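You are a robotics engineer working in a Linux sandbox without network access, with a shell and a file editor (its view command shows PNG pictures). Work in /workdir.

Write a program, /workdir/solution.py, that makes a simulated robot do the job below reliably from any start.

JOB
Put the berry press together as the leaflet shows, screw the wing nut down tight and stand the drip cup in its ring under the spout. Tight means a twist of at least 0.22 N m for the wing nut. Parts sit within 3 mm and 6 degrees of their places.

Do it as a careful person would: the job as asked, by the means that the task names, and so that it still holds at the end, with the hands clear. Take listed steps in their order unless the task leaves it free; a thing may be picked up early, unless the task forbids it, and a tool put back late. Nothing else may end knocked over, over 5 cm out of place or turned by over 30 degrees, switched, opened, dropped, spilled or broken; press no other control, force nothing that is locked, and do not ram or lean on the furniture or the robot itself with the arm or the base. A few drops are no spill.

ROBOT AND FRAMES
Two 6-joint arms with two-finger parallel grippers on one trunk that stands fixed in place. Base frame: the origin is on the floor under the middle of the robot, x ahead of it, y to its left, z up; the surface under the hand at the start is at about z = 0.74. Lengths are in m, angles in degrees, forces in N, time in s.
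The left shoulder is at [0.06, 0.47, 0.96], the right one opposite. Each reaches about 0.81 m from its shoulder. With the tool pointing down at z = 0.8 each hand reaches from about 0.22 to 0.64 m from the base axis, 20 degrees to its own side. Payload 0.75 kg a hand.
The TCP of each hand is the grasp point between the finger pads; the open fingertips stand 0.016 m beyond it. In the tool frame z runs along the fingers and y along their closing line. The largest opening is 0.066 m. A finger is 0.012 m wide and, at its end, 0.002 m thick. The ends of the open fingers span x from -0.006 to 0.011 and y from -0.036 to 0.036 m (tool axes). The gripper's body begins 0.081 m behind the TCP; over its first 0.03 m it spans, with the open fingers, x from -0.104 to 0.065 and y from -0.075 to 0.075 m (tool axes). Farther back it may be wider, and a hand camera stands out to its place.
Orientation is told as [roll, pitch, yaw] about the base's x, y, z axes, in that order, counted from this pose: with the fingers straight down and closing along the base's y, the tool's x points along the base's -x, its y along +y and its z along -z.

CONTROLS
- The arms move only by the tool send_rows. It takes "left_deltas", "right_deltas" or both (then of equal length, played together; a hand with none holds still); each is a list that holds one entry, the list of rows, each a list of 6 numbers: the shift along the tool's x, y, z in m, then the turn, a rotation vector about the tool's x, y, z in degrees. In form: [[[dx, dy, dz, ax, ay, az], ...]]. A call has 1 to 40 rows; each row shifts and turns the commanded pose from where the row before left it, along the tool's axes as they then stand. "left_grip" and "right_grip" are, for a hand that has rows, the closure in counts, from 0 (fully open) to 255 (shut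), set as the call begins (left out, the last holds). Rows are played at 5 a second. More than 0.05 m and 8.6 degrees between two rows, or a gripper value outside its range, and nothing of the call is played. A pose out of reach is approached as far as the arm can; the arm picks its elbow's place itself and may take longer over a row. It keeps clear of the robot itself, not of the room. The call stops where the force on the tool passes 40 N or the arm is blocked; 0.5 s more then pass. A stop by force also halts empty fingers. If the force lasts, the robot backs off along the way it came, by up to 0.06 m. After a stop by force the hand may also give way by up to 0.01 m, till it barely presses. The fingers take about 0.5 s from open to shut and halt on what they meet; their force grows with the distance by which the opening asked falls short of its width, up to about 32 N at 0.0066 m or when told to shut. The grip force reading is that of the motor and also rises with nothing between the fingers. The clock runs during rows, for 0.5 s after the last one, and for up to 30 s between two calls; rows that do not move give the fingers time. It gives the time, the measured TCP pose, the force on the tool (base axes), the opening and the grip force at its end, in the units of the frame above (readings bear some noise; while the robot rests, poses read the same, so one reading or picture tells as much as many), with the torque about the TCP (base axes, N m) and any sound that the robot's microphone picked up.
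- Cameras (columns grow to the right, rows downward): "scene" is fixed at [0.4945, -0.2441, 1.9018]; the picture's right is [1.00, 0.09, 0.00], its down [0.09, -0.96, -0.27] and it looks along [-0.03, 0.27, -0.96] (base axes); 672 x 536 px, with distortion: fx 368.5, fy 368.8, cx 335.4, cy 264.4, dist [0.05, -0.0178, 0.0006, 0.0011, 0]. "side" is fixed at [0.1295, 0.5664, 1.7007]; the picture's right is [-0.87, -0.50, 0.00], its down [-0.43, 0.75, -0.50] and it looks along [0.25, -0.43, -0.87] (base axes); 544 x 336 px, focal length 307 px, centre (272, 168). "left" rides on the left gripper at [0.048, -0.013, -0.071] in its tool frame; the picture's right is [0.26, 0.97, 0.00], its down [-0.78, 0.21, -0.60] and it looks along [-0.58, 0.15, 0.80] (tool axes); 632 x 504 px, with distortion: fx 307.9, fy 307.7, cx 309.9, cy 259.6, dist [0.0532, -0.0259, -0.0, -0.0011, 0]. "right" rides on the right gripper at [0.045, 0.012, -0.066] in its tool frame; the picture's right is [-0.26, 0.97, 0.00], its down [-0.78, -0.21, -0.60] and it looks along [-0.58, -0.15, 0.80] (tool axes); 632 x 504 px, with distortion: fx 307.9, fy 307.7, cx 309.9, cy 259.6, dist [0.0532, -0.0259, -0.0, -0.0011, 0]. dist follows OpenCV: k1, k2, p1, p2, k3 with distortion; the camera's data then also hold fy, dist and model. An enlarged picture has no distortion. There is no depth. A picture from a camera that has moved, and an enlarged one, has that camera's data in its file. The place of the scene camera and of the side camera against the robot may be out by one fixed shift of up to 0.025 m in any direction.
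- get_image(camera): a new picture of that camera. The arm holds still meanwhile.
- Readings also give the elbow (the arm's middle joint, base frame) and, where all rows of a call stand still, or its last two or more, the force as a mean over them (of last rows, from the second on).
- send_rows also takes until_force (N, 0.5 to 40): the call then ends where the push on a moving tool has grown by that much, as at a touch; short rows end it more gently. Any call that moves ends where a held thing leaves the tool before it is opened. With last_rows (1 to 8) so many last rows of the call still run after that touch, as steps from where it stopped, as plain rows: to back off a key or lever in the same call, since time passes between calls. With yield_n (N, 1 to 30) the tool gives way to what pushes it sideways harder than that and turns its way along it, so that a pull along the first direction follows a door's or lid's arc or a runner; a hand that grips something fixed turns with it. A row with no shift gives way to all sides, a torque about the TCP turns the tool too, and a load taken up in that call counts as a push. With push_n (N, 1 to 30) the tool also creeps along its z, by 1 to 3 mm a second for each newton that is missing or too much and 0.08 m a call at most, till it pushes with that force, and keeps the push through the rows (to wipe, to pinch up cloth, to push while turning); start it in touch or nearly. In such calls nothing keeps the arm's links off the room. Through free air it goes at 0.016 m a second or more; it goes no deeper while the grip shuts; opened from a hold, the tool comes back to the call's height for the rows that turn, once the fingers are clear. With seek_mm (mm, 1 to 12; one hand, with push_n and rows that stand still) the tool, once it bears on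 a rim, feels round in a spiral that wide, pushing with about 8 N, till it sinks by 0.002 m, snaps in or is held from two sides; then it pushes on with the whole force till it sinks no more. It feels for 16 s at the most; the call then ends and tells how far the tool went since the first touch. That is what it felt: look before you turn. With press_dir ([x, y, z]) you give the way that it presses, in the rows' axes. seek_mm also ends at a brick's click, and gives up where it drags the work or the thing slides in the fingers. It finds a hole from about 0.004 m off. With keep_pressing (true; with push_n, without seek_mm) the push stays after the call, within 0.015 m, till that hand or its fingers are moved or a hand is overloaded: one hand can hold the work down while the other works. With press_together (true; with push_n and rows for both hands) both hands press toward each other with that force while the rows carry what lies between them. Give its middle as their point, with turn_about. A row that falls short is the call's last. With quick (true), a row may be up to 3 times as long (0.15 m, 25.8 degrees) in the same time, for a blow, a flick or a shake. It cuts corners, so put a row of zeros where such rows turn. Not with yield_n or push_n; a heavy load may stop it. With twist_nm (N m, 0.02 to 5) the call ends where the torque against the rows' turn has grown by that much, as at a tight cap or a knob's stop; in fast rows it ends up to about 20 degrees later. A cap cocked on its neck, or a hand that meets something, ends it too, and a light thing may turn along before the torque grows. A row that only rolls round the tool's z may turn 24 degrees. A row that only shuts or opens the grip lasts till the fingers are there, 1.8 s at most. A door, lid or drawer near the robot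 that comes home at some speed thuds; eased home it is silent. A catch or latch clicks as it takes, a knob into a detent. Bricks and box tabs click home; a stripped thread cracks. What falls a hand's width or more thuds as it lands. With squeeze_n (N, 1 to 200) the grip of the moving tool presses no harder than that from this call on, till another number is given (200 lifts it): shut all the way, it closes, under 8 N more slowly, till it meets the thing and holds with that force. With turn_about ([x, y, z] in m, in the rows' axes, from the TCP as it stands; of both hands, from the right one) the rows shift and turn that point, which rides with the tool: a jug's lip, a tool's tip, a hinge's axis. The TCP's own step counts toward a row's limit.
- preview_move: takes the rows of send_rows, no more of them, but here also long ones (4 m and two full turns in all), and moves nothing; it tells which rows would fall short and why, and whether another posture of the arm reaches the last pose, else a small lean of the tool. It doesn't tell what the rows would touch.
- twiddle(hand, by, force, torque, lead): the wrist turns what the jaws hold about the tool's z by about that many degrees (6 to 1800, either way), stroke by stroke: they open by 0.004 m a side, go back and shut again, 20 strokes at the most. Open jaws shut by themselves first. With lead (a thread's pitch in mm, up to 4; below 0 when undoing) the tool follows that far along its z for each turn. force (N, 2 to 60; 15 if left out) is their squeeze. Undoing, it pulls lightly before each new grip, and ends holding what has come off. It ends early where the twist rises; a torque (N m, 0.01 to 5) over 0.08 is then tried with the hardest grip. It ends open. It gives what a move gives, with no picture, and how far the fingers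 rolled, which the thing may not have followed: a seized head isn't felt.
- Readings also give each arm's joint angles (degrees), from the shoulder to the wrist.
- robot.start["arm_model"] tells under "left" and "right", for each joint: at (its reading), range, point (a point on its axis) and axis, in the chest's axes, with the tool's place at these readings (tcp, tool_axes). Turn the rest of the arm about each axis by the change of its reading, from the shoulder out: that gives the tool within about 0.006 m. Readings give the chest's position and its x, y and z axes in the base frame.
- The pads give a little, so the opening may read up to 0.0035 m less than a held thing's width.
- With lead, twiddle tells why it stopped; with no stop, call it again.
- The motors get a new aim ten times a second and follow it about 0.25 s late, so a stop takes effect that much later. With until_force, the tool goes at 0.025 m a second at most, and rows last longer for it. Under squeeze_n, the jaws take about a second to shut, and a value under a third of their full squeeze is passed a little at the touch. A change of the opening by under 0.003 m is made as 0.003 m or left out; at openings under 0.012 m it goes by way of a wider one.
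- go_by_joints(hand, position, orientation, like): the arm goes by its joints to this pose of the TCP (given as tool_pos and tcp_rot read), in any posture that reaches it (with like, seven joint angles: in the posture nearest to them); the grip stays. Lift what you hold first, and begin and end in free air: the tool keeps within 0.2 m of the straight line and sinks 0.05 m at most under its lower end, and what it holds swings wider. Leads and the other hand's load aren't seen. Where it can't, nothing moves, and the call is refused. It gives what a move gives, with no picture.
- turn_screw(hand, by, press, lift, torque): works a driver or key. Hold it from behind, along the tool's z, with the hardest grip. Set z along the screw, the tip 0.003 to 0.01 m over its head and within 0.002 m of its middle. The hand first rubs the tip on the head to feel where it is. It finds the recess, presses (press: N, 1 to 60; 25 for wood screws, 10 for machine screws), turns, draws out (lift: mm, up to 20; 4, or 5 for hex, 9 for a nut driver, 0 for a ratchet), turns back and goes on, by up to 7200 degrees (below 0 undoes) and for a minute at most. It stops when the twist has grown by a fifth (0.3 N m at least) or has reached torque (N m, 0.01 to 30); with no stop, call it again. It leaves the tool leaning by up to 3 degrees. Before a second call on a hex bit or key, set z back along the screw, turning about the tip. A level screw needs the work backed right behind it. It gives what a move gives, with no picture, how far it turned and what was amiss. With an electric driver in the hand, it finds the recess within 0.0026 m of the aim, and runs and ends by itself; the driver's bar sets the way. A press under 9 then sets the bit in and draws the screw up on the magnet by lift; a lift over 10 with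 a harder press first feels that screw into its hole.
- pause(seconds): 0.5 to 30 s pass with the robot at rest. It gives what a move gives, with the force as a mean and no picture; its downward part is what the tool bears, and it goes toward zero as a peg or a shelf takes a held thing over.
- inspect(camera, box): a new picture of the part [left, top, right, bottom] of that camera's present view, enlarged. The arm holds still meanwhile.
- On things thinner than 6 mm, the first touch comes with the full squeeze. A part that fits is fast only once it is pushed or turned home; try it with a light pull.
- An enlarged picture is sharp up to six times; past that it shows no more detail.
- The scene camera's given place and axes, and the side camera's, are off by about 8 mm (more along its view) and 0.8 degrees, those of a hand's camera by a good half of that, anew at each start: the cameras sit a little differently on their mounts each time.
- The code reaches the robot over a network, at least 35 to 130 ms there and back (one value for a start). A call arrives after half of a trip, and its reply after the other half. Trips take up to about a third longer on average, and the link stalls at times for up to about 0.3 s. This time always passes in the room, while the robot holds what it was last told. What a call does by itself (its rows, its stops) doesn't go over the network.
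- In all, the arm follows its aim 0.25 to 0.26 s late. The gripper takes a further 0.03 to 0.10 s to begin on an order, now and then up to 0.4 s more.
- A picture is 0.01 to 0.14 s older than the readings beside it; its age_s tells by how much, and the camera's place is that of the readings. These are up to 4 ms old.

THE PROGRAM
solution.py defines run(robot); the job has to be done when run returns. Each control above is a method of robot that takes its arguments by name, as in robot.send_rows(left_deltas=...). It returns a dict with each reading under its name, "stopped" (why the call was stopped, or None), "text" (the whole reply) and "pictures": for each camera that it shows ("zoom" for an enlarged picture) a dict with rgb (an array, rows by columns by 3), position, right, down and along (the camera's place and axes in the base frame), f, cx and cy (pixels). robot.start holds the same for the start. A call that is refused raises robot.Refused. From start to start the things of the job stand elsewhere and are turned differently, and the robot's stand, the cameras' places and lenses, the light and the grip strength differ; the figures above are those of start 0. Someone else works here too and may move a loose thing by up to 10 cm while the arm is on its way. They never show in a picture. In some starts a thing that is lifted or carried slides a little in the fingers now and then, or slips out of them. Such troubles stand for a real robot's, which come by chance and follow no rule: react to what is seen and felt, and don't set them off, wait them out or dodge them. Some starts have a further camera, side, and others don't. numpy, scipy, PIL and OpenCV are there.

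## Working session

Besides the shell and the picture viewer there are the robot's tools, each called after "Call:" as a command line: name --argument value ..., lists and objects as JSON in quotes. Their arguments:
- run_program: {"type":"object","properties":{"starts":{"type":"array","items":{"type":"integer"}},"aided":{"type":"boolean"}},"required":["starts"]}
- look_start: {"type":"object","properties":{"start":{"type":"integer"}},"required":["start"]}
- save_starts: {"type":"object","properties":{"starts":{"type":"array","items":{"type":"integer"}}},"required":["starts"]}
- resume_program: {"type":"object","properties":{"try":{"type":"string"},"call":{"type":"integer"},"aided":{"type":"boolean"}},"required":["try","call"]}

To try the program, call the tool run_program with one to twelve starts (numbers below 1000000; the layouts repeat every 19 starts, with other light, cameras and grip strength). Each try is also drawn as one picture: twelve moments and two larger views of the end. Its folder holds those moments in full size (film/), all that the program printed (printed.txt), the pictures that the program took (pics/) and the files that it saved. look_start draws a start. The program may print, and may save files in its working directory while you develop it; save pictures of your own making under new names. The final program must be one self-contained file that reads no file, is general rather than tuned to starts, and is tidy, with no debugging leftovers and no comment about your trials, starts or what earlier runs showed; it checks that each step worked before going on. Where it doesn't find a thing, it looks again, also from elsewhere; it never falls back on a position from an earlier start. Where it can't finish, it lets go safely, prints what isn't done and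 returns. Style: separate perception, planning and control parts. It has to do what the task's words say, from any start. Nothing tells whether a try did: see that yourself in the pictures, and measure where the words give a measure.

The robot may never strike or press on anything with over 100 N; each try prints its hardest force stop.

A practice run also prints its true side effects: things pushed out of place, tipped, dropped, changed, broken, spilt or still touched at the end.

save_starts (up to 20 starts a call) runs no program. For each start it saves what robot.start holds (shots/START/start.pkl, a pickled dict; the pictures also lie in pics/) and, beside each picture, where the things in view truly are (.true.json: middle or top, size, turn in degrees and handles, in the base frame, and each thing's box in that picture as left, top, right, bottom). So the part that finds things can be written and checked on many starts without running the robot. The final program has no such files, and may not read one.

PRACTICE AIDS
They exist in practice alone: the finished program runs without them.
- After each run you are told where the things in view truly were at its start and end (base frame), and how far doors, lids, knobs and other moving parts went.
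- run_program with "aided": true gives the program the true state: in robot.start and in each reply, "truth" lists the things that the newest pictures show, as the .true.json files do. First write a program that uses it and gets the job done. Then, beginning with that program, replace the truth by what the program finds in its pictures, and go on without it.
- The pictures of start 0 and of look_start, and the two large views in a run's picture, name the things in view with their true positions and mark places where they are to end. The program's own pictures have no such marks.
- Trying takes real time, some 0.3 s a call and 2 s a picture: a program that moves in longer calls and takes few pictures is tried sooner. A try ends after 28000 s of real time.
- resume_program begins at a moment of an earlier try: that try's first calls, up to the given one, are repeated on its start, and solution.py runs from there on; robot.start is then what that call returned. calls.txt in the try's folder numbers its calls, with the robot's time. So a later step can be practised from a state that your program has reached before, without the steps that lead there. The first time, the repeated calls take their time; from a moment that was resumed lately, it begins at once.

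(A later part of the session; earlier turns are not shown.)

```bash
cd /workdir; cat src/42_planner.py
```

```text
# ======================================================================================
# Planning: grasps, reach and clearance
# ======================================================================================

TRUNK = Item(Shape({None: [box((-300, 175), (-620, 620), (500, 838))]}), np.eye(4))
APPROACH = 40 * MM
GAPS = np.array([11, 7.5, 4.5]) * MM
NEVER = np.inf
RELAY_COST = 1.5


def posture_cost(kin, tools):
    """How awkward it is for an arm to take these poses; NEVER where it cannot."""
    q = kin.solve(tools)
    fold, roll, pitch = (q[..., 2] - kin.bend) / DEG, np.abs(q[..., 3]) / DEG, q[..., 4] / DEG
    able = (kin.margin(q) > 4 * DEG) & (fold > 18) & (fold < 138) & (roll < 125) & (pitch > 14)
    cost = (np.maximum(50 - fold, 0) / 28) ** 2 + (np.maximum(35 - pitch, 0) / 25) ** 2 + 0.3 * (roll / 90) ** 2
    return np.where(able, cost, NEVER)


def backed(tool, distance):
    return shifted(tool, -distance * tool[:3, 2])


def clearance(points, radii, items, floor=TABLE_Z, enough=40 * MM):
    """The least gap between the balls and the items or the table, for each row of balls."""
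    gaps = np.minimum(points[..., 2] - radii - floor, enough)
    radii = np.broadcast_to(radii, gaps.shape)
    for item in items:
        near = np.linalg.norm(points - item.middle, axis=-1) < item.shape.radius + radii + enough
        if near.any():
            gaps[near] = np.minimum(gaps[near], item.distance(points[near]) - radii[near])
    return gaps.min(-1)


def hand_at(tools, opening):
    """The hand's balls at each of the poses."""
    middles, radii = hand_balls(round(min(opening, FULL_OPENING) / MM))
    return np.array([apply(T, middles) for T in tools]), radii


def arm_at(kin, tools, opening):
    """The balls of the hand and the forearm at each of the poses."""
    points, radii = hand_at(tools, opening)
    forearms = [np.linspace(*kin.chain(q)[1][2:4], 7)[1:-1] for q in kin.solve(np.array(tools))]
    return np.concatenate([points, forearms], axis=1), np.r_[radii, np.full(5, FOREARM_RADIUS)]


def crowding(kin, tools, opening, items):
    """Cost of the arm's nearness to things at the poses. It may come close to what is under the fingertips."""
    points, radii = arm_at(kin, tools, opening)
    points = np.array([points, points + 4.5 * MM * Z]).reshape(2, -1, 3)
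    touch, gap = clearance(points, np.tile(radii, len(tools)), items, enough=8 * MM)
    return NEVER if touch < 0.4 * MM or gap < 1.2 * MM else (max(5 * MM - gap, 0) / (3 * MM)) ** 2


class Grasps:
    """Ways to hold a part: poses of the tool in the part's frame, widths and costs."""

    def __init__(self, rows):
        self.tools, self.widths, self.costs = map(np.array, zip(*rows))


@functools.lru_cache(maxsize=None)
def grasps_of(kind):
    """Each pinch of a kind of part, with the tool tilted about the line along which it closes."""
    rows, body = [], Item(kind.shape, np.eye(4))
    tilts = np.arange(-135, 136, 7.5) if kind is STAVE else np.arange(-60, 61, 5)
    for (point, closing, width, cost), tilt in itertools.product(kind.pinches, tilts * DEG):
        across = turn(Z * (closing or 0) * DEG) @ X
        ahead = turn(across * tilt) @ -Z
        R, pad = np.c_[np.cross(across, ahead), across, ahead], np.array(point) * MM
        pad[2] = max(pad[2], (1.6 + 7 * math.cos(tilt) + 5 * abs(math.sin(tilt))) * MM)
        if kind is STAVE and closing and abs(tilt) > 25 * DEG:
            pad[0] = -3 * MM * np.sign(ahead[0])
        tool = frame(pad - R @ PAD, R)
        if clearance(*hand_at([tool], (width + 3) * MM), [body], -NEVER)[0] > 0:
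            rows.append((tool, width * MM, cost))
    return Grasps(rows)


class Hold:
    """One way for an arm to take a part at a site or leave it there, where the part has the given pose.

    A skewed tool is turned about the vertical, so that its closing fingers swivel the part.
    Checking adds the fingers' opening, the direction in which the hand has room, and the steps of a lift.
    """

    def __init__(self, hand, site, pose, grasp, width, skew):
        self.hand, self.site, self.pose, self.grasp, self.width, self.skew = hand, site, pose, grasp, width, skew
        self.opening, self.room, self.lift, self.cost = None, None, None, NEVER

    def tool(self, pose):
        return turned_about(pose @ self.grasp, apply(pose @ self.grasp, PAD), Z * self.skew)


class Holds:
    """All holds that are within reach at some sites, each of which offers some poses of the part.

    Reach, also along the displacements in way, is reckoned at once. check(hold) adds the cost of crowding on demand.
    """

    def __init__(self, kinematics, grasps, sites, poses, way, check, skews=(0.0,)):
        self.grasps, self.sites, self.poses = grasps, sites, np.concatenate(poses)
        self.check, self.checked = check, {}
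        up = np.einsum("kj,gji->kgi", self.poses[:, 2, :3], grasps.tools[:, :3, :3])
        heights = self.poses[:, 2] @ grasps.tools[:, :, 3].T - TABLE_Z
        k, g = np.nonzero((up[..., 2] < -math.cos(73 * DEG)) & ((up @ BULGES.T).min(-1) + heights > 17 * MM))
        leaning = (np.arccos(np.minimum(-up[k, g, 2], 1)) / (50 * DEG)) ** 2 * np.where(up[k, g, 0] < 0, 1.2, 0.7)
        columns = []
        for hand, skew in itertools.product(kinematics, skews):
            tools = self.poses[k] @ grasps.tools[g]
            pads = tools[:, :3] @ np.r_[PAD, 1]
            tools[:, :3, :3] = turn(Z * skew) @ tools[:, :3, :3]
            tools[:, :3, 3] = pads - tools[:, :3, :3] @ PAD
            costs = np.zeros(len(k))
            for step in (np.eye(4), *way):
                able = costs < NEVER
                costs[able] = np.maximum(costs[able], posture_cost(kinematics[hand], step @ tools[able]))
            costs += leaning + grasps.costs[g] / 2 + abs(skew) / (25 * DEG)
            columns.append(np.c_[costs, k, 2 * g + HANDS.index(hand), np.full(len(k), skew)][costs < NEVER])
        self.cost, pose, grip, self.skew = np.concatenate(columns).T.copy()
        self.pose, self.grip = pose.astype(int), grip.astype(int)
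        self.site = np.repeat(np.arange(len(sites)), [len(offer) for offer in poses])[self.pose]

    def confirm(self, n):
        """An entry as a hold, with its full cost."""
        if n not in self.checked:
            g, hand = divmod(self.grip[n], 2)
            hold = Hold(HANDS[hand], self.sites[self.site[n]], self.poses[self.pose[n]], self.grasps.tools[g],
                        self.grasps.widths[g], self.skew[n])
            self.cost[n] += self.check(hold)
            hold.cost, self.checked[n] = self.cost[n], hold
        return self.checked[n]

    def as_takes(self):
        return self, self.site, self.grip

    def as_puts(self):
        return self, self.grip, self.site


def cheapest_chain(layers, bound=NEVER):
    """A cheap chain of one hold from each layer, with its cost, or None if there is none below the bound.

    A layer has holds, and for each the numbers that link it to the layers before and after.
    """
    if not all(len(holds.cost) for holds, _, _ in layers):
        return None, NEVER
    nodes, best = 1 + max(links.max() for _, *both in layers for links in both), (None, NEVER)
    for tries in itertools.count():
        totals, onward = [], np.zeros(nodes)
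        for holds, before, after in reversed(layers):
            totals.insert(0, holds.cost + onward[after])
            onward = np.full(nodes, NEVER)
            np.minimum.at(onward, before, totals[0])
        if onward.min() >= min(bound, best[1] - 0.2 - 0.01 * tries):
            return best
        node, entries = onward.argmin(), []
        for (holds, before, after), total in zip(layers, totals):
            entries.append((holds, np.where(before == node, total, NEVER).argmin()))
            node = after[entries[-1][1]]
        if all(holds.confirm(n).cost < NEVER for holds, n in entries[:1] + entries[:0:-1]):
            chain = [holds.confirm(n) for holds, n in entries]
            if sum(hold.cost for hold in chain) < min(bound, best[1]):
                best = chain, sum(hold.cost for hold in chain)


class Planner:
    """Plans chains of holds: take, put on a free spot, take again, and so on, and put in place."""

    def __init__(self, world, kinematics):
        self.world, self.kinematics = world, kinematics

    def obstacles(self, without=()):
        return self.world.items(without) + [TRUNK]

    def find_room(self, hold, tool, items, gaps):
        """Chooses how far the fingers open and which way the hand comes and goes; returns the cost."""
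        kin, back, best = self.kinematics[hold.hand], -tool[:3, 2], NEVER
        directions = [(0, back)] + [(0.3, unit(back + Z)), (0.5, Z)] * bool(back[2] < 0.95)
        for k, gap in enumerate(gaps + 14 * MM * abs(math.sin(hold.skew))):
            opening = min(hold.width + 2 * gap, FULL_OPENING)
            there = crowding(kin, [tool], opening, items) if 0.35 * k < best else NEVER
            for extra, direction in directions:
                tools = [shifted(tool, APPROACH * share * direction) for share in (0, 0.3, 0.65, 1.2)]
                extra += 0.35 * k + np.ptp(posture_cost(kin, np.array(tools)))
                if extra + there < best:
                    cost = extra + max(there, crowding(kin, tools[1:], opening, items))
                    if cost < best:
                        best, hold.opening, hold.room = cost, opening, direction
        return best

    def find_lift(self, hold, tool, pose, items):
        """Chooses the steps by which the part is lifted clear; returns the cost."""
        kin, points = self.kinematics[hold.hand], apply(pose, hold.site.kind.points)
        touching = min(clearance(points, 0.0, items), 1 * MM) - 1 * MM
        outward = unit((points.mean(0) - self.world.press[:3, 3]) * [1, 1, 0])
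        inward = unit((kin.shoulder - points.mean(0)) * [1, 1, 0])
        firsts = (12 * MM * Z, -25 * MM * tool[:3, 2], 30 * MM * outward + 6 * MM * Z, 20 * MM * inward + 8 * MM * Z)
        for k, first in enumerate(firsts):
            hold.lift = [first, first + 25 * MM * Z, first + 55 * MM * Z]
            tools = [shifted(tool, step) for step in hold.lift]
            if (posture_cost(kin, np.array(tools)).max() < NEVER
                    and clearance(points + np.array([first / 2] + hold.lift)[:, None], 0.0, items).min() > touching
                    and crowding(kin, tools, hold.width, items) < NEVER):
                return 0.4 * k
        return NEVER

    def takes(self, parts, hands=HANDS):
        """The holds that pick up one of the parts where it is."""
        kind, levels = parts[0].kind, {part: self.world.misfit(part.kind, part.T) * Z for part in parts}

        def check(hold):
            pose, others = shifted(hold.pose, -levels[hold.site]), self.obstacles([hold.site])
            tool = hold.tool(pose)
            swivelled = tool @ inverse(hold.grasp)
            if hold.skew and (kind is STAVE and pose[2, 2] > 0.5 and hold.width > 20 * MM
                              or clearance(apply(swivelled, kind.points) + 3 * MM * Z, 0.0, others) < 1 * MM):
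                return NEVER
            cost = self.find_room(hold, tool, others + [Item(kind.shape, pose)], GAPS)
            return cost + self.find_lift(hold, tool, swivelled, others) if cost < NEVER else NEVER

        skews = np.array([0, 13, -13, 26, -26, 39, -39] if kind in (STAVE, HOOP) else [0]) * DEG
        return Holds({hand: self.kinematics[hand] for hand in hands}, grasps_of(kind), parts,
                     [part.T @ kind.turns for part in parts], [], check, skews)

    def puts(self, goals, items, hands=HANDS, grasps=None):
        """The holds that set a part down at one of the goals, which differ only in their seats."""
        kind, way = goals[0].kind, goals[0].way()

        def check(hold):
            kin, tool, last = self.kinematics[hold.hand], hold.tool(hold.pose), hold.site.swept(1)
            if hold.site.sweep and np.linalg.norm(apply(hold.grasp, PAD)[:2]) > 12 * MM:
                return NEVER
            cost = self.find_room(hold, last @ tool, items + [Item(kind.shape, last @ hold.pose)], GAPS[1:])
            return max(cost, crowding(kin, np.array(way) @ tool, hold.width, items)) if cost < NEVER else NEVER

        return Holds({hand: self.kinematics[hand] for hand in hands}, grasps or grasps_of(kind), goals,
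                     [goal.seat @ goal.turns for goal in goals], way, check)

    def hardest_first(self, goals):
        """Sorts the goals of one step so that those come first which their neighbours would hinder most."""
        def hardship(goal):
            neighbours = [Item(other.kind.shape, other.seat) for other in goals if other is not goal]
            alone, among = (cheapest_chain([self.puts([goal], self.obstacles() + extra).as_puts()])[1]
                            for extra in ([], neighbours))
            return min(among, 6) + min(alone, 9)

        if len(goals) > 1:
            goals = sorted(goals, key=hardship, reverse=True)
            del goals[0].approach[0]
        return goals

    def plan(self, parts, goal, hands=HANDS, near=None, away=()):
        """The cheapest chain of holds that brings one of the parts to the goal, or None.

        First holds that are turned like the tool's pose near are preferred. If points are given
        in away, the part first goes to a free spot far from them.
        """
        items = self.obstacles(parts if len(parts) == 1 else ())
        takes, puts = self.takes(parts, hands), self.puts([goal], items)
        if near is not None:
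            turned = takes.poses[takes.pose, :3, :3] @ takes.grasps.tools[takes.grip // 2, :3, :3]
            takes.cost += 0.5 * np.minimum(np.linalg.norm(turned - near[:3, :3], axis=(1, 2)), 1)
        best, cost = (None, NEVER) if len(away) else cheapest_chain([takes.as_takes(), puts.as_puts()])
        if cost < 4 or None in (cheapest_chain([takes.as_takes()])[0], cheapest_chain([puts.as_puts()])[0]):
            return best
        spots = self.free_spots(goal.kind, items, any(part.T[2, 2] < 0.9 for part in parts), away)
        spots = self.puts(spots, items) if spots else None
        for relays in (1, 2) if spots else ():
            layers = [takes.as_takes()] + [spots.as_puts(), spots.as_takes()] * relays + [puts.as_puts()]
            chain, total = cheapest_chain(layers, cost - relays * (RELAY_COST + 0.5))
            if chain:
                best, cost = chain, total + relays * RELAY_COST
        return best

    def plan_held(self, arm, goal, width, direct=True):
        """The hold with which an arm can leave the part as it has it: at the goal, or else on a free spot."""
        items, grasp = self.obstacles([arm.held]), Grasps([(arm.grasp, width, 0)])
        chain, _ = cheapest_chain([self.puts([goal], items, [arm.name], grasp).as_puts()] * direct)
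        spots = [] if chain else self.free_spots(goal.kind, items, True)
        if spots:
            down, again = self.puts(spots, items, [arm.name], grasp).as_puts(), self.puts(spots, items).as_takes()
            chain = cheapest_chain([down, again, self.puts([goal], items).as_puts()])[0] or cheapest_chain([down])[0]
        return chain[0] if chain else None

    def free_spots(self, kind, items, lying, away=()):
        """Goals for setting a part down for a while: upright, and for a stave also on its broad face if asked."""
        postures = [upright((0, 0, 0), yaw * DEG) for yaw in (np.arange(0, 180, 22.5) if kind.fold else [0])]
        spots = [shifted(T, place) for place in self.free_places(kind.radius, items, away) for T in postures]
        if lying and kind is STAVE:
            flat = frame((-kind.height / 2, 0, 7 * MM), turn(Y * 90 * DEG))
            spots += [upright(place, yaw * DEG) @ flat
                      for place in self.free_places(42 * MM, items, away) for yaw in range(0, 360, 30)]
        return [free_spot(kind, seat) for seat in spots]

    def free_places(self, radius, items, away):
        """Level places with room round them, well spread over the known part of the table."""
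        grid = np.array([(x, y, 0) for x in np.arange(0.22, 0.67, 0.01) for y in np.arange(-0.5, 0.501, 0.01)])
        grid = grid[self.world.on_table(grid) & np.all([np.linalg.norm(grid[:, :2] - point[:2], axis=1) > 0.16
                                                        for point in away], axis=0)]
        grid[:, 2] = self.world.ground(grid, slabs_only=True)
        ring = np.array([[math.cos(a), math.sin(a), 0] for a in np.arange(12) * math.pi / 6])
        rings = grid[:, None] + np.vstack([(radius + 7 * MM) * ring, 0.5 * radius * ring])
        grid = grid[np.all(self.world.ground(rings) == grid[:, 2:], axis=1)]
        column = np.vstack([radius * ring + Z * z for z in np.arange(30, 110, 19) * MM] + [30 * MM * Z])
        loose = [item for item in items if item.kind]
        room = np.minimum(clearance(grid[:, None] + column, 0.0, items, 0, 28 * MM),
                          clearance(grid[:, None] + 5 * MM * Z, radius, loose, -NEVER, 28 * MM))
        far = np.max([np.linalg.norm(grid - kin.shoulder, axis=1) for kin in self.kinematics.values()], axis=0)
        places = []
        for k in np.argsort(0.1 * far - room):
            if room[k] > 14 * MM and all(np.linalg.norm(grid[k] - other) > 0.035 + 0.2 * max(far[k] - 0.72, 0)
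                                         for other in places):
                places.append(grid[k])
        return places

    def route(self, arm, target):
        """Joint vectors that take an arm to the target's, high over the table and clear of everything."""
        start, items = arm.aimed_q, self.obstacles([arm.held])
        middles, radii = hand_balls(round(arm.opening / MM))
        if arm.held is not None:
            carried = apply(inverse(arm.grasp), arm.held.kind.points[::2])
            middles, radii = np.vstack([middles, carried]), np.r_[radii, np.full(len(carried), 2 * MM)]
        radii = np.r_[radii, np.full(3, 45 * MM)]

        def slack(path):
            count = np.ceil(np.abs(np.diff(path, axis=0)).max(1) / (3 * DEG)).astype(int) + 1
            chains = [arm.kin.chain(q) for a, b, n in zip(path, path[1:], count) for q in np.linspace(a, b, n)]
            points = np.array([np.vstack([apply(T, middles), np.linspace(joints[2], joints[3], 4)[1:]])
                               for T, joints, _ in chains])
            gaps = clearance(points, radii, items, TABLE_Z + 75 * MM, 30 * MM)
            way = np.r_[0, np.cumsum(np.linalg.norm(np.diff(points[:, 0], axis=0), axis=1))]
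            needed = np.minimum(gaps[0] + 0.2 * way, gaps[-1] + 0.2 * (way[-1] - way)) - 2 * MM
            return (gaps - np.minimum(needed, 25 * MM)).min()

        lifts = np.array([(0, up, fold, 0, 0, 0) for up, fold in ((0, 0), (-9, 0), (-20, 10), (-22, 0), (-42, 22))]) * DEG
        paths = [np.array([start, start + a, target + b, target]) for a in lifts for b in lifts]
        paths = sorted((path for path in paths if arm.kin.margin(path[1:3]).min() > 0 and path[1:3, 2].max() < 152 * DEG
                        and arm.kin.outreach(path[1:3]).min() > 0.09),
                       key=lambda path: np.abs(np.diff(path[:, :3], axis=0)).max(1).sum())
        rated = []
        for path in paths:
            rated.append((slack(path), path))
            if rated[-1][0] >= 0:
                break
        worst, path = max(rated, key=lambda pair: pair[0], default=(-NEVER, None))
        if worst < -12 * MM:
            raise Trouble(f"there is no clear way for the {arm.name} arm")
        return path[1:]

    def vantages(self, arm, point, distance, margin):
        """Poses of the tool, with their costs, from which its camera looks at a point."""
        cameras = []
        for slope, azimuth, roll in itertools.product((12, 28, 44), range(0, 360, 30), range(0, 360, 30)):
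            R = turn(Z * azimuth * DEG) @ turn(Y * slope * DEG) @ turn(Z * roll * DEG) @ TOOL_DOWN
            cameras.append(frame(point - distance * R[:, 2], R @ turn(-X * 14 * DEG)))
        tools = np.array(cameras) @ inverse(arm.camera)
        costs = posture_cost(arm.kin, tools)
        for k in np.flatnonzero(costs < NEVER):
            if clearance(*hand_at(tools[k:k + 1], arm.opening), self.obstacles(), TABLE_Z + 50 * MM, margin)[0] < margin:
                costs[k] = NEVER
        return tools[costs < NEVER], costs[costs < NEVER]

    def new_vantage(self, arm, point, distance, visited):
        """Joint angles for a look at a point, as unlike the visited ones as can be."""
        tools, costs = self.vantages(arm, point, distance, 50 * MM)
        if not len(tools):
            raise Trouble(f"the {arm.name} hand cannot get a view")
        joints = arm.kin.solve(tools)
        novelty = [np.linalg.norm(np.minimum(np.abs(joints - q), 60 * DEG), axis=1) for q in visited]
        return joints[np.argmin(costs - (1.5 * np.min(novelty, axis=0) if visited else -np.abs(joints[:, 5])))]
```

```bash
cd /workdir; cat src/50_arm.py src/60_job.py
```

```text
# ======================================================================================
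# Control: moving one arm
# ======================================================================================

class Arm:
    """Moves one arm along paths of true joint angles.

    The joints are soft and stick, so each motor is aimed a little ahead of its joint:
    by half its dead band toward where it is going, and by a learnt sag.
    """

    HALF_BAND = np.array([0.08, 0.75, 0.40, 0.25, 0.18, 0.22]) * DEG

    def __init__(self, robot, name):
        self.robot, self.name = robot, name
        self.kin = Kinematics(robot.start["arm_model"][name], robot.start["chest position"])
        self.calibration = None
        self._note(robot.start)
        self.command, self.aim = self.read_pose, self.kin.solve(self.read_pose)
        self.camera = self.given_camera = inverse(self.read_pose) @ camera_frame(robot.start["pictures"][name])
        self.sag, self.side = np.zeros(6), np.zeros(6)
        self.held, self.grasp = None, None

    def _note(self, reply):
        self.read_pose = tool_frame(reply[self.name + "_tool_pos"], reply[self.name + "_tcp_rot"])
        self.opening, self.force = reply[self.name + "_width"], np.array(reply[self.name + "_contact_force"])
        self.joint_readings = list(reply[self.name + "_joint angles"])

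    def picture(self):
        """A picture of the hand's camera. Its data also tell where the arm has come to rest."""
        picture = self.robot.get_image(camera=self.name)["pictures"][self.name]
        check_creep(self, picture)  #D
        self.read_pose = camera_frame(picture) @ inverse(self.given_camera)
        return picture

    @property
    def offsets(self):
        return np.zeros(6) if self.calibration is None else self.calibration.offsets[self.name]

    @property
    def q(self):
        fine = self.kin.solve(self.read_pose)
        return (self.kin.joints(self.joint_readings) if np.isnan(fine).any() else fine) + self.offsets

    @property
    def pose(self):
        return self.kin.forward(self.q)

    @property
    def aimed_q(self):
        return self.aim + self.offsets

    def _send(self, commands, rest, **options):
        rows = []
        for T in commands:
            step, self.command = inverse(self.command) @ T, T
            rows.append([*step[:3, 3].tolist(), *(turn_vector(step[:3, :3]) / DEG).tolist()])
        rows += [[0.0] * 6] * rest
        for first in range(0, len(rows), 40):
            reply = self.robot.send_rows(**{self.name + "_deltas": [rows[first:first + 40]]}, **options)
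            self._note(reply)
            if reply["stopped"]:
                self._resync()
                raise Trouble(f"the {self.name} arm stopped: {reply['stopped']}")

    def _resync(self):
        """Takes up the command from where the arm is, after it has not done what was sent."""
        self.command, self.aim = self.read_pose, self.q - self.offsets
        self.sag, self.side = np.zeros(6), np.zeros(6)

    def follow(self, path, stride=30 * MM, free=True, rest=3):
        """Goes through a list of joint vectors, at most a stride for each row.

        In free air the arm learns its sag from where it ends.
        """
        path = np.asarray(path) - self.offsets
        if np.isnan(path).any():
            raise Trouble(f"the {self.name} arm cannot reach")
        commands, anchor = [], self.q - self.offsets if free else self.aim
        for q in self._paced(self.aim, path, stride):
            going = np.abs(q - anchor) > 0.12 * DEG
            self.side, anchor = np.where(going, np.sign(q - anchor), self.side), np.where(going, q, anchor)
            commands.append(self.kin.forward(q + self.sag + self.side * self.HALF_BAND))
        self.aim = path[-1]
        self._send(self._within_limits(commands), rest)
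        if free:
            miss = self.aim - (self.q - self.offsets)
            if np.linalg.norm(self.kin.forward(self.aim)[:3, 3] - self.read_pose[:3, 3]) > 30 * MM:
                self._resync()
                raise Trouble(f"the {self.name} arm did not get there")
            self.sag = np.clip(self.sag + 0.7 * miss, -3 * DEG, 3 * DEG)

    def _paced(self, start, path, stride):
        """Joint vectors, one for each row, that start and end gently."""
        fine = [start]
        for q in path:
            count = int(np.abs(q - fine[-1]).max() / (3 * DEG)) + 1
            fine += list(np.linspace(fine[-1], q, count + 1)[1:])
        fine = np.array(fine)
        places = np.array([self.kin.forward(q)[:3, 3] for q in fine])
        lengths = np.maximum(np.linalg.norm(np.diff(places, axis=0), axis=1),
                             np.abs(np.diff(fine, axis=0)).max(1) * 0.2) + 1e-9
        marks = np.r_[0, np.cumsum(lengths)]
        speeds = np.ones(math.ceil(marks[-1] / stride) + (marks[-1] > stride))
        speeds[[0, -1]] = 0.5
        wanted = np.cumsum(speeds) / speeds.sum() * marks[-1]
        return np.stack([np.interp(wanted, marks, joint) for joint in fine.T], 1)

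    def _within_limits(self, commands):
        """Splits the steps that are longer than a row may be."""
        result = []
        for T in commands:
            last = result[-1] if result else self.command
            step = step_between(last, T)
            count = int(max(np.linalg.norm(step[:3]) / (48 * MM), np.linalg.norm(step[3:]) / (8.4 * DEG))) + 1
            result += [moved(last, step * (k + 1) / count) for k in range(count)]
        return result

    def through(self, poses, stride=12 * MM, free=True, rest=3):
        """Goes on straight lines through the poses."""
        fine = [self.kin.forward(self.aimed_q)]
        for T in poses:
            fine += between(fine[-1], T, 8 * MM)
        path = self.kin.solve(np.array(fine))
        if not np.all(np.abs(np.diff(path, axis=0)) < 30 * DEG):
            raise Trouble(f"the {self.name} arm cannot reach")
        self.follow(path[1:], stride, free, rest)

    def miss(self, T, point):
        """How far a point that rides with the tool is from where it would be at pose T."""
        return apply(self.pose, point) - apply(T, point)

    def settle(self, T, point=PAD, tolerance=1.5 * MM, tries=8):
        """Nudges the arm in free air till the point is within tolerance."""
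        for _ in range(tries):
            if (np.linalg.norm(self.miss(T, point)) < tolerance
                    and np.linalg.norm(step_between(self.pose, T)[3:]) < 1.2 * DEG):
                return
            self.through([T])

    def holding_at(self, seat, height=0.0, aside=(0, 0)):
        """The tool's pose that holds the part at a height over a seat."""
        return seat @ frame([*aside, height]) @ self.grasp

    def height_over(self, seat):
        return (inverse(seat) @ self.pose @ inverse(self.grasp))[2, 3]

    def lower(self, seat, bottom, stride=4 * MM):
        """Lowers the held part step by step toward a height over a seat, till something bears it.

        Returns the height that it has reached.
        """
        aimed, unloaded = (inverse(seat) @ self.kin.forward(self.aimed_q) @ inverse(self.grasp))[2, 3], self.force[2]
        for height in np.linspace(aimed, bottom, max(1, math.ceil((aimed - bottom) / stride)) + 1)[1:]:
            self.through([self.holding_at(seat, height)], stride / 2, free=False)
            lag, load = self.height_over(seat) - height, self.force[2] - unloaded
            log("   lower", r1([height, lag]), round(load, 1))  #D
            if lag > 6 * MM or (lag > 2.5 * MM and load > 6):
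                break
        return self.height_over(seat)

    def set_opening(self, opening):
        counts = int(np.clip(round(255 * (1 - opening / FULL_OPENING)), 0, 255))
        self._send([], 3, **{self.name + "_grip": counts})

    def close(self, width, force=200):
        """Shuts the fingers on a part, the last millimetres gently."""
        self.set_opening(width + 4 * MM)
        self._send([], 7, squeeze_n=force, **{self.name + "_grip": 255})
# ======================================================================================
# Control: the steps of the job
# ======================================================================================

PARKED = {"left": np.array([35, -30, 75, 0, 100, 0]) * DEG, "right": np.array([-35, -30, 75, 0, 100, 0]) * DEG}

TRIAL_SPOTS = [radius * MM * np.array([math.cos(2.4 * k), math.sin(2.4 * k)])
               for k, radius in enumerate((0, 0, 1, 1, 1.2, 1.4, 0, 1.6, 1.8, 2, 1, 2.2, 2.4, 2.6, 1.5, 2.8, 3, 3.2))]


class Job:
    def __init__(self, robot):
        self.arms = {hand: Arm(robot, hand) for hand in HANDS}
        self.eyes = Eyes(robot)
        self.world, self.planner, self.steps, self.active = None, None, [], None

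    def travel(self, arm, q):
        """Moves an arm through free air, once the other is out of the way."""
        if self.active is not arm:
            self.park()
        self.active = arm
        if np.isnan(q).any():
            raise Trouble(f"the {arm.name} arm cannot reach")
        arm.follow(self.planner.route(arm, q))

    def park(self):
        arm, self.active = self.active, None
        if arm is not None:
            arm.follow(self.planner.route(arm, PARKED[arm.name]))

    def prepare(self):
        """Clears the view, surveys the table and measures the errors of both arms."""
        for arm in self.arms.values():
            arm.follow([arm.q - np.array([0, 8, 0, 0, 0, 0]) * DEG, PARKED[arm.name]])
        self.eyes.survey()
        self.world = self.eyes.world
        self.planner = Planner(self.world, {hand: arm.kin for hand, arm in self.arms.items()})
        for arm in self.arms.values():
            arm.calibration = self.world.calibration
            self.calibrate(arm)
        self.eyes.settle_survey()
        self.steps = [self.planner.hardest_first(step) for step in leaflet_goals(self.world.press)]

    def calibrate(self, arm):
        """Looks at the press from three different postures, and from more if it is hard to make out."""
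        visited, good = [], 0
        for distances in ((0.30, 0.26, 0.28), (0.24, 0.33)):
            looks = []
            for distance in distances:
                visited.append(self.planner.new_vantage(arm, apply(self.world.press, DISH_FLOOR * Z), distance, visited))
                self.travel(arm, visited[-1])
                looks.append((self.eyes.hand_view(arm), copy.copy(arm)))
            self.eyes.learn_mount(arm, [view for view, _ in looks])
            for view, then in looks:
                then.camera = arm.camera
                good += self.eyes.calibrate(then, view)
                log("offsets", arm.name, r1(arm.offsets, 1 / DEG), r1(then.q, 1 / DEG, 0))  #D
            if good >= 2:
                return
        raise Trouble(f"the {arm.name} hand's camera does not find the press")

    def stand_off(self, arm, tool):
        """A pose well back from a grasp, from which the part is in view."""
        choices = [shifted(backed(tool, back * MM), up * MM * Z)
                   for back, up in ((100, 10), (100, 40), (75, 35), (60, 70), (40, 50), (100, 80), (130, 30))]
        gaps = [clearance(*hand_at([T], FULL_OPENING), self.planner.obstacles(), enough=22 * MM)[0]
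                if posture_cost(arm.kin, T) < NEVER else -NEVER for T in choices]
        return choices[int(np.argmax(gaps))]

    def pick(self, move, goal):
        """Takes up a part; returns the move as it was finally planned."""
        arm, part = self.arms[move.hand], move.part
        for _ in range(3):
            aimed = part.T @ move.hold
            self.travel(arm, arm.kin.solve(self.stand_off(arm, aimed)))
            part.fresh = False
            self.eyes.see_part(arm, part, neighbours=True)
            move = self.planner.plan([part], goal, [arm.name], aimed)
            if move is None:
                raise Trouble(f"the {part.kind.name} cannot be taken")
            if np.linalg.norm(step_between(aimed, part.T @ move.hold)[3:]) < 25 * DEG:
                break
        else:
            self.travel(arm, arm.kin.solve(self.stand_off(arm, part.T @ move.hold)))
        log("move", describe(move))  #D
        arm.set_opening(move.opening)
        arm.through([backed(part.T @ move.hold, APPROACH + 15 * MM), backed(part.T @ move.hold, APPROACH)], 20 * MM)
        self.eyes.see_part(arm, part)
        check_truth(self, part, "near")  #D
        tool = part.T @ move.hold
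        arm.through([backed(tool, APPROACH - 10 * MM), backed(tool, 18 * MM)])
        arm.through([backed(tool, 6 * MM)])
        arm.through([tool], free=False)
        log("at part", r1(arm.pose[:3, :3].T @ arm.miss(tool, PAD)))  #D
        arm.close(move.width, 12 if part.kind is CUP else 200)
        if not -4.5 * MM < arm.opening - move.width < 3 * MM:
            arm.set_opening(move.opening)
            arm.through([backed(tool, APPROACH)], free=False)
            raise Lost(f"the fingers did not close on the {part.kind.name}")
        arm.held, arm.grasp = part, pinched(part, inverse(part.T) @ arm.pose, move.hold)
        arm.through([shifted(tool, step) for step in move.lift], free=False)
        return move

    def sight(self, arm, move):
        """Looks at the held part and the press; returns the part's seat as it appears to this arm."""
        for _ in range(2):
            view = self.eyes.hand_view(arm)
            held = self.eyes.see_held(arm, view)
            press = self.eyes.see_press(arm, view) if move.goal.in_press else None
            keep_look(self, arm, view, press, move)  #D
            if press is None:
                return move.seat
            if press.quality > 0.5 and held:
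                return press.T @ inverse(self.world.press) @ move.seat
        raise Trouble(f"the {move.part.kind.name} and its place cannot be made out")

    def bring(self, arm, move):
        """Carries the held part to just over the rim that it has to pass; returns its seat as seen from there."""
        first = move.goal.rises[0]
        self.travel(arm, arm.kin.solve(shifted(move.seat, first + 8 * MM * Z) @ arm.grasp))
        arm.through([shifted(move.seat, first) @ arm.grasp])
        seat, height = self.sight(arm, move), move.goal.entry + 11 * MM
        arm.through([shifted(seat, first) @ arm.grasp, arm.holding_at(seat, min(first[2], height + 9 * MM))])
        arm.through([arm.holding_at(seat, height)])
        return self.sight(arm, move)

    def feel_in(self, arm, move, seat):
        """Tries spots round the seat, lightly, till the part passes the rim; returns the seat where it did."""
        entry = move.goal.entry
        for k, aside in enumerate(TRIAL_SPOTS):
            spot = seat @ frame([*aside, 0])
            for height in (6, 3, 1) if k % 3 == 0 else (3, 1):
                arm.through([arm.holding_at(spot, entry + height * MM)])
            log("try", k, off(arm, seat))  #D
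            if arm.lower(spot, max(entry - 11 * MM, -3 * MM)) < max(entry - 6 * MM, 1.5 * MM):
                log("in", k, off(arm, seat))  #D
                return spot
            arm.through([arm.holding_at(spot, entry + (6 if k % 3 < 2 else 10) * MM)], 4 * MM, free=False)
            if k % 3 == 2:
                seat = self.sight(arm, move)
        raise Trouble(f"the {move.part.kind.name} does not go in")

    def put(self, move):
        """Sets the held part down at its goal, lets go and checks that it is there."""
        arm, goal = self.arms[move.hand], move.goal
        seat = self.bring(arm, move)
        checkpoint(self, goal.name, move=move, seat=seat)  #D
        if goal.kind is NUT and goal.in_press:
            return self.start_thread(arm, move, seat)
        if goal.in_press:
            seat = self.feel_in(arm, move, seat)
            if arm.height_over(seat) > 8 * MM:
                arm.lower(seat, 4 * MM, 12 * MM)
        height = arm.lower(seat, -3 * MM if goal.in_press else -22 * MM)
        log("down", off(arm, seat))  #D
        if goal.in_press and height > 4 * MM:
            raise Trouble(f"the {goal.kind.name} does not go all the way down")
        arm.through([arm.holding_at(seat, height - 1 * MM)], free=False)
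        self.let_go(arm, move)
        if goal.in_press:
            self.eyes.check_seated(arm, move.part)
            goal.part = move.part

    def let_go(self, arm, move):
        part, tool = arm.held, arm.kin.forward(arm.aimed_q)
        part.T = move.seat if move.goal.in_press else self.world.rest(part.kind, arm.pose @ inverse(arm.grasp), 9 * Z)
        part.placed, part.fresh, arm.held = move.goal.in_press, False, None
        arm.set_opening(move.release)
        arm.through([backed(tool, APPROACH)], free=False)

    def fulfil(self, goal):
        """Brings a part to a goal, by way of a free spot if need be, and starts afresh after any trouble."""
        for _ in range(8):
            try:
                parts = [part for part in self.world.parts if part.kind is goal.kind and not part.placed]
                if not parts:
                    raise Lost(f"no {goal.kind.name} is to be seen")
                move = self.planner.plan(parts, goal)
                if move is None:
                    raise Trouble(f"no {goal.kind.name} can be brought to its place")
                log("=====", goal.name, describe(move))  #D
                self.put(self.pick(move, goal))
                if goal.part is not None:
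                    return
            except Trouble as trouble:
                print(f"{goal.name}: {trouble}")
                log("TROUBLE", trouble)  #D
                self.recover()
        raise Trouble(f"{goal.name} is not in its place")

    def recover(self):
        """Empties the working hand, clears the view and looks the table over again."""
        arm = self.active
        if arm is not None:
            if arm.held is not None and arm.opening > 2 * MM:
                raise RuntimeError("holding")
            arm.held = None
            arm.through([backed(arm.pose, 30 * MM)], free=False)
            arm.set_opening(FULL_OPENING)
        self.park()
        self.eyes.survey()

    def assemble(self):
        self.prepare()
        checkpoint(self, "ready")  #D
        for goal in itertools.chain(*self.steps):
            if goal.kind is not NUT:
                self.fulfil(goal)
            else:
                checkpoint(self, "before nut")  #D
        self.park()


def pinched(part, touch, planned):
    """The tool's pose in a part's frame once the fingers have squared and centred the part between them."""
    if part.kind.fold:
        touch = turned_about(touch, apply(touch, PAD), turn_vector(turn_between(touch[:3, 1], planned[:3, 1])))
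    across = touch[:3, 1]
    return shifted(touch, across * (across @ (apply(planned, PAD) - apply(touch, PAD))))
```

```bash
cd /workdir; cat src/35_calibration.py src/37_detect.py src/38_eyes.py
```

```text
class Calibration:
    """Kalman filter for the errors of the joints' readings and of the scene camera's place.

    Its state also holds the pose of the press, which serves as the common landmark.
    """

    PARTS = {"left": slice(0, 6), "right": slice(6, 12), "scene": slice(12, 18), "press": slice(18, 24)}
    UNMODELLED = (1.5 * MM, 0.45 * DEG)

    def __init__(self, scene, press):
        self.offsets = {hand: np.zeros(6) for hand in HANDS}
        self.scene, self.press = scene, press
        joints = np.diag((np.array([1.2, 1.2, 1.2, 2.5, 2.0, 1.5]) * DEG) ** 2)
        self.cov = block_diag(joints, joints, spread(15 * MM, 1 * DEG),
                              spread((40 * MM, 40 * MM, 1 * MM), (0.05 * DEG, 0.05 * DEG, 6 * DEG)))

    def sensitivity(self, arm, T, own):
        """How a body at T seems to move, seen from an arm or the scene camera, per error of the state."""
        H = np.zeros((6, 24))
        if arm is None:
            name, origin, J = "scene", self.scene[:3, 3], np.eye(6)
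        else:
            name, origin, J = arm.name, arm.pose[:3, 3], arm.kin.jacobian(arm.q)
        H[:, self.PARTS[name]] = -lever(T[:3, 3] - origin) @ J
        if own is None:
            H[:, self.PARTS["press"]] = np.eye(6)
        return H

    def doubt(self, arm, T, own=None):
        """Covariance of the apparent pose of the press, or of another body whose own covariance is given."""
        H = self.sensitivity(arm, T, own)
        cov = H @ self.cov @ H.T + (0 if own is None else own)
        if arm is None:
            return cov + spread(0.3 * MM, 0.2 * DEG)
        return cov + spread_about(T, arm.pose[:3, 3], spread(*self.UNMODELLED))

    def learn(self, arm, fit, T, own=None):
        """Takes in a fit that had T and its doubt() as the prior."""
        prior = self.doubt(arm, T, own)
        gain = self.cov @ self.sensitivity(arm, T, own).T @ np.linalg.inv(prior)
        change = gain @ step_between(T, fit.T)
        self.cov = self.cov - gain @ (prior - fit.cov) @ gain.T
        for hand in HANDS:
            self.offsets[hand] = self.offsets[hand] + change[self.PARTS[hand]]
        self.scene = moved(self.scene, change[self.PARTS["scene"]])
        self.press = moved(self.press, change[self.PARTS["press"]])
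ON_TABLE = spread((5 * MM, 5 * MM, 1 * MM), (0.1 * DEG, 0.1 * DEG, 2 * DEG))


def find_press(view):
    """A first calibration from the press in the overhead view, or None."""
    mask = cv2.morphologyEx(np.uint8(view.colour_map("red") > 0.5), cv2.MORPH_OPEN, np.ones((5, 5)))
    _, _, stats, middles = cv2.connectedComponentsWithStats(mask)
    for k in np.argsort(-stats[1:, 4])[:2] + 1:
        place = view.at_height(middles[k], TABLE_Z + DISH_FLOOR)[0] - DISH_FLOOR * Z
        poses = [upright(place, yaw * DEG) for yaw in range(0, 360, 6)]
        for _, T in slide_search(view, PRESS, poses, 25 * MM, resolution=400)[:1]:
            calibration = Calibration(view.T, T)
            fit = refine(view, PRESS, T, calibration.doubt(None, T), reach=10)
            if fit.quality > 0.55:
                calibration.learn(None, fit, T)
                return calibration
    return None


def find_fixtures(view, world):
    """Finds the two trays beside the press and the leaflet behind it. The trays level the scene camera."""
    calibration, found = world.calibration, []
    for shape, places in ((RACK, [(-0.3, 0)]), (TRAY, [(0.33, 0)]), (LEAFLET, [(-0.22, 0.27), (0, 0.27), (0.22, 0.27)])):
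        view.T, hits = calibration.scene, []
        for x, y in places:
            poses = [world.press @ upright([x, y, 0], yaw * DEG) for yaw in range(-21, 22, 3)]
            hits += slide_search(view, shape, poses, 130 * MM, resolution=300)[:1]
        for _, T in sorted(hits, key=lambda pair: -pair[0])[:1]:
            fit = refine(view, shape, T, calibration.doubt(None, T, ON_TABLE), reach=14)
            if fit.quality > 0.45:
                found.append((shape, inverse(view.T) @ fit.T))
                if shape is not LEAFLET:
                    calibration.learn(None, fit, T, ON_TABLE)
    view.T = calibration.scene
    for shape, seen in found:
        T = view.T @ seen
        world.fixtures.append(Item(shape, upright([*T[:2, 3], TABLE_Z], heading(T))))


def fit_resting(view, world, kind, T, others, worth):
    """Refines a rough pose of a part on the table, and rates how well it explains the picture."""
    lying = T[2, 2] < 0.9
    for again in range(2):
        start = world.rest(kind, T, view.eye)
        slope = 7 * DEG if lying else 1 * DEG + 0.3 * angle_between(start[:3, 2], Z)
        cov = spread_about(start, start[:3, 3] if lying else apply(start, kind.shape.middle),
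                           spread((3 * MM, 3 * MM, 1.5 * MM), (slope, slope, 6 * DEG)))
        fit = refine(view, kind.shape, start, cov, others)
        T = fit.T
        if fit.merit < 0.35:
            break
        if kind is HOOP and not again:
            turns = [T @ upright((0, 0, 0), yaw * DEG) for yaw in range(0, 180, 3)]
            T = slide_search(view, LUGS, turns, 0, resolution=1000)[0][1]
    contour = Contour(view, kind.shape, fit.T, others, 100)
    if len(contour) < 12:
        return Fit(T, cov)
    fit.merit *= min(1.0, 0.15 + view.sample(worth, (contour.pixels - 3 * contour.normals)[None]).mean())
    if kind is STAVE:
        beyond = (contour.pixels + 4 * contour.normals)[None]
        outside = view.sample(np.uint8(view.outline(kind.shape, fit.T)), beyond) == 0
        spill = view.sample(view.colour_map(kind.colour), beyond) * (view.sample(worth, beyond) > 0.9)
        fit.merit *= 1 - 0.6 * spill[outside].sum() / (outside.sum() + 1)
        if 0.12 < fit.T[2, 2] < 0.9 and not world.props_up(kind, fit.T):
            fit.merit *= 0.8
    inside = np.min([item.distance(apply(fit.T, kind.points)) for item in world.items()], axis=0)
    inside = (inside < -1.5 * MM) & (apply(fit.T, kind.points)[:, 2] > TABLE_Z + 10 * MM)
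    fit.merit *= 1 - min(0.5, 2 * inside.mean())
    return fit


def detect(view, world, kind, lying=False, least=0.5):
    """Adds to the world the parts of a kind that it lacks and that the view shows."""
    worth = np.ones((view.height, view.width), np.float32)
    for item in world.items():
        if item.kind or item.shape in (PRESS_BULK, LEAFLET):
            worth[view.outline(item.shape, item.T)] = 0.0 if item.kind is kind else 0.45
    cell = float(np.clip(4 * MM * (view.eye[2] - TABLE_Z) / kind.height, 25 * MM, 110 * MM))
    cells = [np.array([x, y, TABLE_Z]) for x in np.arange(0.16 + cell, 0.8 + cell, 1.8 * cell)
             for y in np.arange(-0.8 + cell, 0.8 + cell, 1.8 * cell)]
    hunches = {}
    while sum(part.kind is kind for part in world.parts) < kind.count:
        others, fresh = world.sights(), cv2.integral(view.colour_map(kind.colour) * (worth > 0.9))
        for k, place in enumerate(cells):
            if k not in hunches:
                hunches[k] = [fit_resting(view, world, kind, T, others, worth)
                              for T in rough_poses(view, kind, place, cell, lying, worth, fresh)]
        best = max(itertools.chain(*hunches.values()), key=lambda fit: fit.merit, default=None)
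        if best is None or best.merit < least:
            return
        part = Item(kind.shape, best.T, kind)
        part.merit = best.merit  #D
        world.parts.append(part)
        worth[view.outline(part.shape, part.T)] = 0
        hunches = {k: fits for k, fits in hunches.items()
                   if all(np.linalg.norm(apply(fit.T, kind.shape.middle) - part.middle) > 55 * MM for fit in fits)}


def rough_poses(view, kind, place, cell, lying, worth, fresh):
    """Likely poses of a kind near a place. fresh sums up the unexplained pixels of its colour."""
    middle = place + Z * kind.height / 2
    pixel, scale = view.project(middle), view.scale(middle)
    (u0, v0), (u1, v1) = (np.clip(pixel + side * cell * scale, 0, (view.width, view.height)).astype(int)
                          for side in (-1, 1))
    if view.depth(middle) < 0.05 or fresh[v1, u1] - fresh[v0, u1] - fresh[v1, u0] + fresh[v0, u0] < 1e-4 * scale ** 2:
        return []
    found = []
    for postures in kind.postures if lying else kind.postures[:1]:
        poses = [frame(place - R @ kind.shape.middle * [1, 1, 0] + Z * (4 * MM - (kind.shape.corners @ R[2]).min()), R)
                 for R in postures]
        found += slide_search(view, kind.shape, poses, cell, worth=worth)[:3 if kind is STAVE else 1]
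    bar = max([0.25] + [0.75 * score for score, _ in found])
    return [T for score, T in found if score > bar]


def detect_all(view, world):
    """Looks for all missing parts: first those that are plain to see, then the doubtful ones."""
    for kind in (PLATE, SIEVE, CUP, SPACER, WASHER, NUT, HOOP, STAVE):
        detect(view, world, kind, least=0.66 if kind is STAVE else 0.5)
    detect(view, world, STAVE, lying=True, least=0.42)
class Eyes:
    """Takes pictures and keeps the world up to date."""

    def __init__(self, robot):
        self.robot, self.world = robot, None
        self.tints = {hand: white_point(robot.start["pictures"][hand]["rgb"]) for hand in HANDS}
        self.scene_used = None

    def overhead(self):
        """A sharp view of the whole table, joined from enlarged pictures of the scene camera."""
        wide = self.robot.get_image(camera="scene")["pictures"]["scene"]
        whole = View(wide, 1)
        pixels = whole.project(np.array(list(itertools.product((0.18, 0.84), (-0.8, 0.8), (TABLE_Z, TABLE_Z + 0.08)))))
        full = np.array([whole.width, whole.height])
        size = full // 3.5
        low, high = np.clip(pixels.min(0), 0, full - size), np.clip(pixels.max(0), size, full)
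        counts = np.ceil((high - low - 8) / (size - 8)).astype(int)
        corners = itertools.product(*(np.linspace(low[k], high[k] - size[k], counts[k]) for k in range(2)))
        tiles = [self.robot.inspect(camera="scene", box=[int(value) for value in (*corner, *(corner + size))])
                 ["pictures"]["zoom"] for corner in np.floor(list(corners))]
        picture = overhead_picture(wide, tiles)
        return View(picture, white_point(picture["rgb"][250:750, 400:1700]))

    def survey(self):
        """Finds the press and the fixtures at first, and every time the parts that are not yet in place."""
        view = self.overhead()
        if self.world is None:
            calibration = find_press(view)
            if calibration is None:
                raise Trouble("the press is not to be seen")
            self.world = World(calibration)
        if not self.world.fixtures:
            find_fixtures(view, self.world)
        view.T = self.world.calibration.scene
        self.world.parts = [part for part in self.world.parts if part.placed]
        detect_all(view, self.world)
        self.scene_used = view.T
        snap("survey", view, [(item.shape, item.T) for item in self.world.fixtures + self.world.parts])  #D

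    def settle_survey(self):
        """Moves what the survey found by what has since been learnt of the scene camera's place."""
        change = self.world.calibration.scene @ inverse(self.scene_used)
        for item in self.world.fixtures + self.world.parts:
            shift = apply(change, item.T[:3, 3]) - item.T[:3, 3]
            item.T = moved(item.T, np.r_[shift[:2], 0, 0, 0, heading(change)])
        self.world.note_extent()

    def hand_view(self, arm):
        picture = arm.picture()
        return View(picture, exposed_white(picture["rgb"], self.tints[arm.name]), arm.pose @ arm.camera)

    def hiding(self, arm, without=()):
        """What may hide something from a hand's camera."""
        own = [(fingers(round(arm.opening / MM)), arm.pose)]
        if arm.held is not None and arm.held not in without:
            own.append((arm.held.shape, arm.pose @ inverse(arm.grasp)))
        return own + self.world.sights([*without, arm.held])

    def learn_mount(self, arm, views):
        """Corrects the place of a hand's camera by the outline of the open fingers, which are dark in all views."""
        level = np.clip(np.max([view.rgb.mean(2) for view in views], axis=0), 0.33, 0.75) - 0.25
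        view = copy.copy(views[0])
        view.rgb, view.T = np.dstack([level] * 3), arm.given_camera
        cov = spread_about(np.eye(4), view.eye, spread((5 * MM, 5 * MM, 8 * MM), 0.5 * DEG, view.T[:3, :3]))
        shape, fit = fingers(round(arm.opening / MM)), Fit(np.eye(4), cov)
        for reach in (30, 30, 12):
            fit = refine(view, shape, np.eye(4), cov, start=fit.T, reach=reach)
        log("mount", arm.name, round(fit.quality, 2), rs(step_between(np.eye(4), fit.T)))  #D
        if fit.quality > 0.6:
            arm.camera = inverse(fit.T) @ arm.given_camera

    def see_press(self, arm, view, radius=0.0):
        """The press as it appears to this arm now."""
        T, others = self.world.press, self.hiding(arm, [self.world.press_item])
        cov, start = self.world.calibration.doubt(arm, T), T
        if radius:
            for _, start in slide_search(view, PRESS, [T], radius, others, resolution=400):
                start = refine(view, PRESS, T, cov, others, start, reach=25).T
        fit = refine(view, PRESS, T, cov, others, start)
        log("press", round(fit.quality, 2), round(fit.seen, 2), rs(step_between(T, fit.T)), r1(fit.sigma()[:3], d=2))  #D
        return fit

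    def calibrate(self, arm, view):
        """Learns the arm's errors from a look at the press."""
        view.T = arm.pose @ arm.camera
        fit = self.see_press(arm, view, 45 * MM)
        snap("calibrate", view, [(PRESS, fit.T)], self.hiding(arm, [self.world.press_item]))  #D
        if fit.quality > 0.5:
            self.world.calibration.learn(arm, fit, self.world.press)
        return fit.quality > 0.5

    def see_item(self, arm, view, item, hops=9):
        """The best fit of a thing on the table near where it is thought to be."""
        others, guesses = self.hiding(arm, [item]), [item.T]
        if item.fresh:
            shift, slope, radius = 1.5 * MM, 0.5 * DEG + min(2 * DEG, 0.3 * angle_between(item.T[:3, 2], Z)), 6 * MM
        else:
            shift, slope, radius = 4 * MM, 0.5 * DEG + min(6 * DEG, 0.5 * angle_between(item.T[:3, 2], Z)), 26 * MM
            guesses += self.other_leans(item)
        fits = []
        for guess in guesses:
            own = spread_about(guess, apply(guess, item.shape.middle), spread(shift, (slope, slope, 4 * DEG)))
            cov = self.world.calibration.doubt(arm, guess, own)
            for _, start in slide_search(view, item.shape, [guess], radius, others, resolution=600):
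                fits.append(thorough_fit(view, item.shape, guess, cov, others, start, 6 * MM * view.scale(item.middle), hops))
        return max(fits, key=lambda fit: fit.merit, default=Fit(item.T, None))

    def other_leans(self, item):
        """Poses that the scene camera can hardly tell from the one it gave."""
        up, eye = item.T[:3, 2], self.world.calibration.scene[:3, 3]
        lean = angle_between(up, Z)
        if item.kind is None or lean < 8 * DEG:
            return []
        leans = np.array([45, 60, 75, 90]) * DEG if lean > 30 * DEG else [0.0]
        return [self.world.rest(item.kind, turned_about(item.T, item.middle, unit(np.cross(Z, up)) * (other - lean)), eye)
                for other in leans]

    def see_part(self, arm, part, neighbours=False):
        """Measures a loose part from close by, and if asked the things round it."""
        view = self.hand_view(arm)
        keep("part", raw=view.raw, pic={k:x for k,x in DBG['pic'].items() if k!='rgb'}, VT=view.T, tint=self.tints[arm.name], opening=arm.opening, pose=arm.pose, T=part.T, kind=part.kind.name, truth=DBG["truth"]) if DBG.get("keep") else 0  #D
        fit = self.see_item(arm, view, part)
        log("see", part.kind.name, round(fit.quality, 2), round(fit.seen, 2), rs(step_between(part.T, fit.T)))  #D
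        snap(f"see {fit.quality:.2f}", view, [(part.shape, fit.T)], self.hiding(arm, [part]))  #D
        if fit.merit < 0.45:
            raise Lost(f"the {part.kind.name} is not where it was")
        part.T, part.fresh = fit.T, True
        for item in self.world.fixtures + self.world.parts if neighbours else ():
            if item is not part and not item.placed and item.distance(part.middle[None])[0] < 90 * MM:
                fit = self.see_item(arm, view, item, hops=1)
                if fit.quality > 0.6 and fit.seen > (0.5 if item.kind else 0.2):
                    item.T = fit.T

    def see_held(self, arm, view, slipped=False):
        """Measures how the part sits in the fingers; tells how well the picture bears that out."""
        part, T = arm.held, arm.pose @ inverse(arm.grasp)
        others, fits = self.hiding(arm, [part]), []
        for shift, swing, handicap in ((1.5 * MM, 2 * DEG, 0.0), (5 * MM, 9 * DEG, 0.0 if slipped else 0.05)):
            own = spread((shift, 0.7 * MM, shift), (1.5 * DEG, swing, 1.5 * DEG), arm.pose[:3, :3])
            fits.append(thorough_fit(view, part.shape, T, spread_about(T, apply(arm.pose, PAD), own), others))
            fits[-1].merit -= handicap
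        fit = max(fits, key=lambda fit: fit.merit)
        log("held", fits.index(fit), round(fit.quality, 2), round(fit.support, 2), rs(step_between(inverse(arm.grasp), inverse(arm.pose) @ fit.T)), r1(fit.sigma()[:3], d=2))  #D
        if fit.quality > 0.45:
            arm.grasp = inverse(fit.T) @ arm.pose
        return fit.quality > 0.45

    def check_seated(self, arm, part):
        """Checks from close by that a part which has been let go sits in its place in the press."""
        view = self.hand_view(arm)
        press = self.see_press(arm, view)
        seat = press.T @ inverse(self.world.press) @ part.T
        fit = thorough_fit(view, part.shape, seat, spread(2 * MM, 2 * DEG), self.hiding(arm, [part]), hops=6)
        log("seated", round(fit.quality, 2), round(fit.seen, 2), rs(step_between(seat, fit.T)))  #D
        check_truth(None, part, "seated")  #D
        snap("seated", view, [(PRESS, press.T), (part.shape, fit.T)], self.hiding(arm, [part, self.world.press_item]))  #D
```

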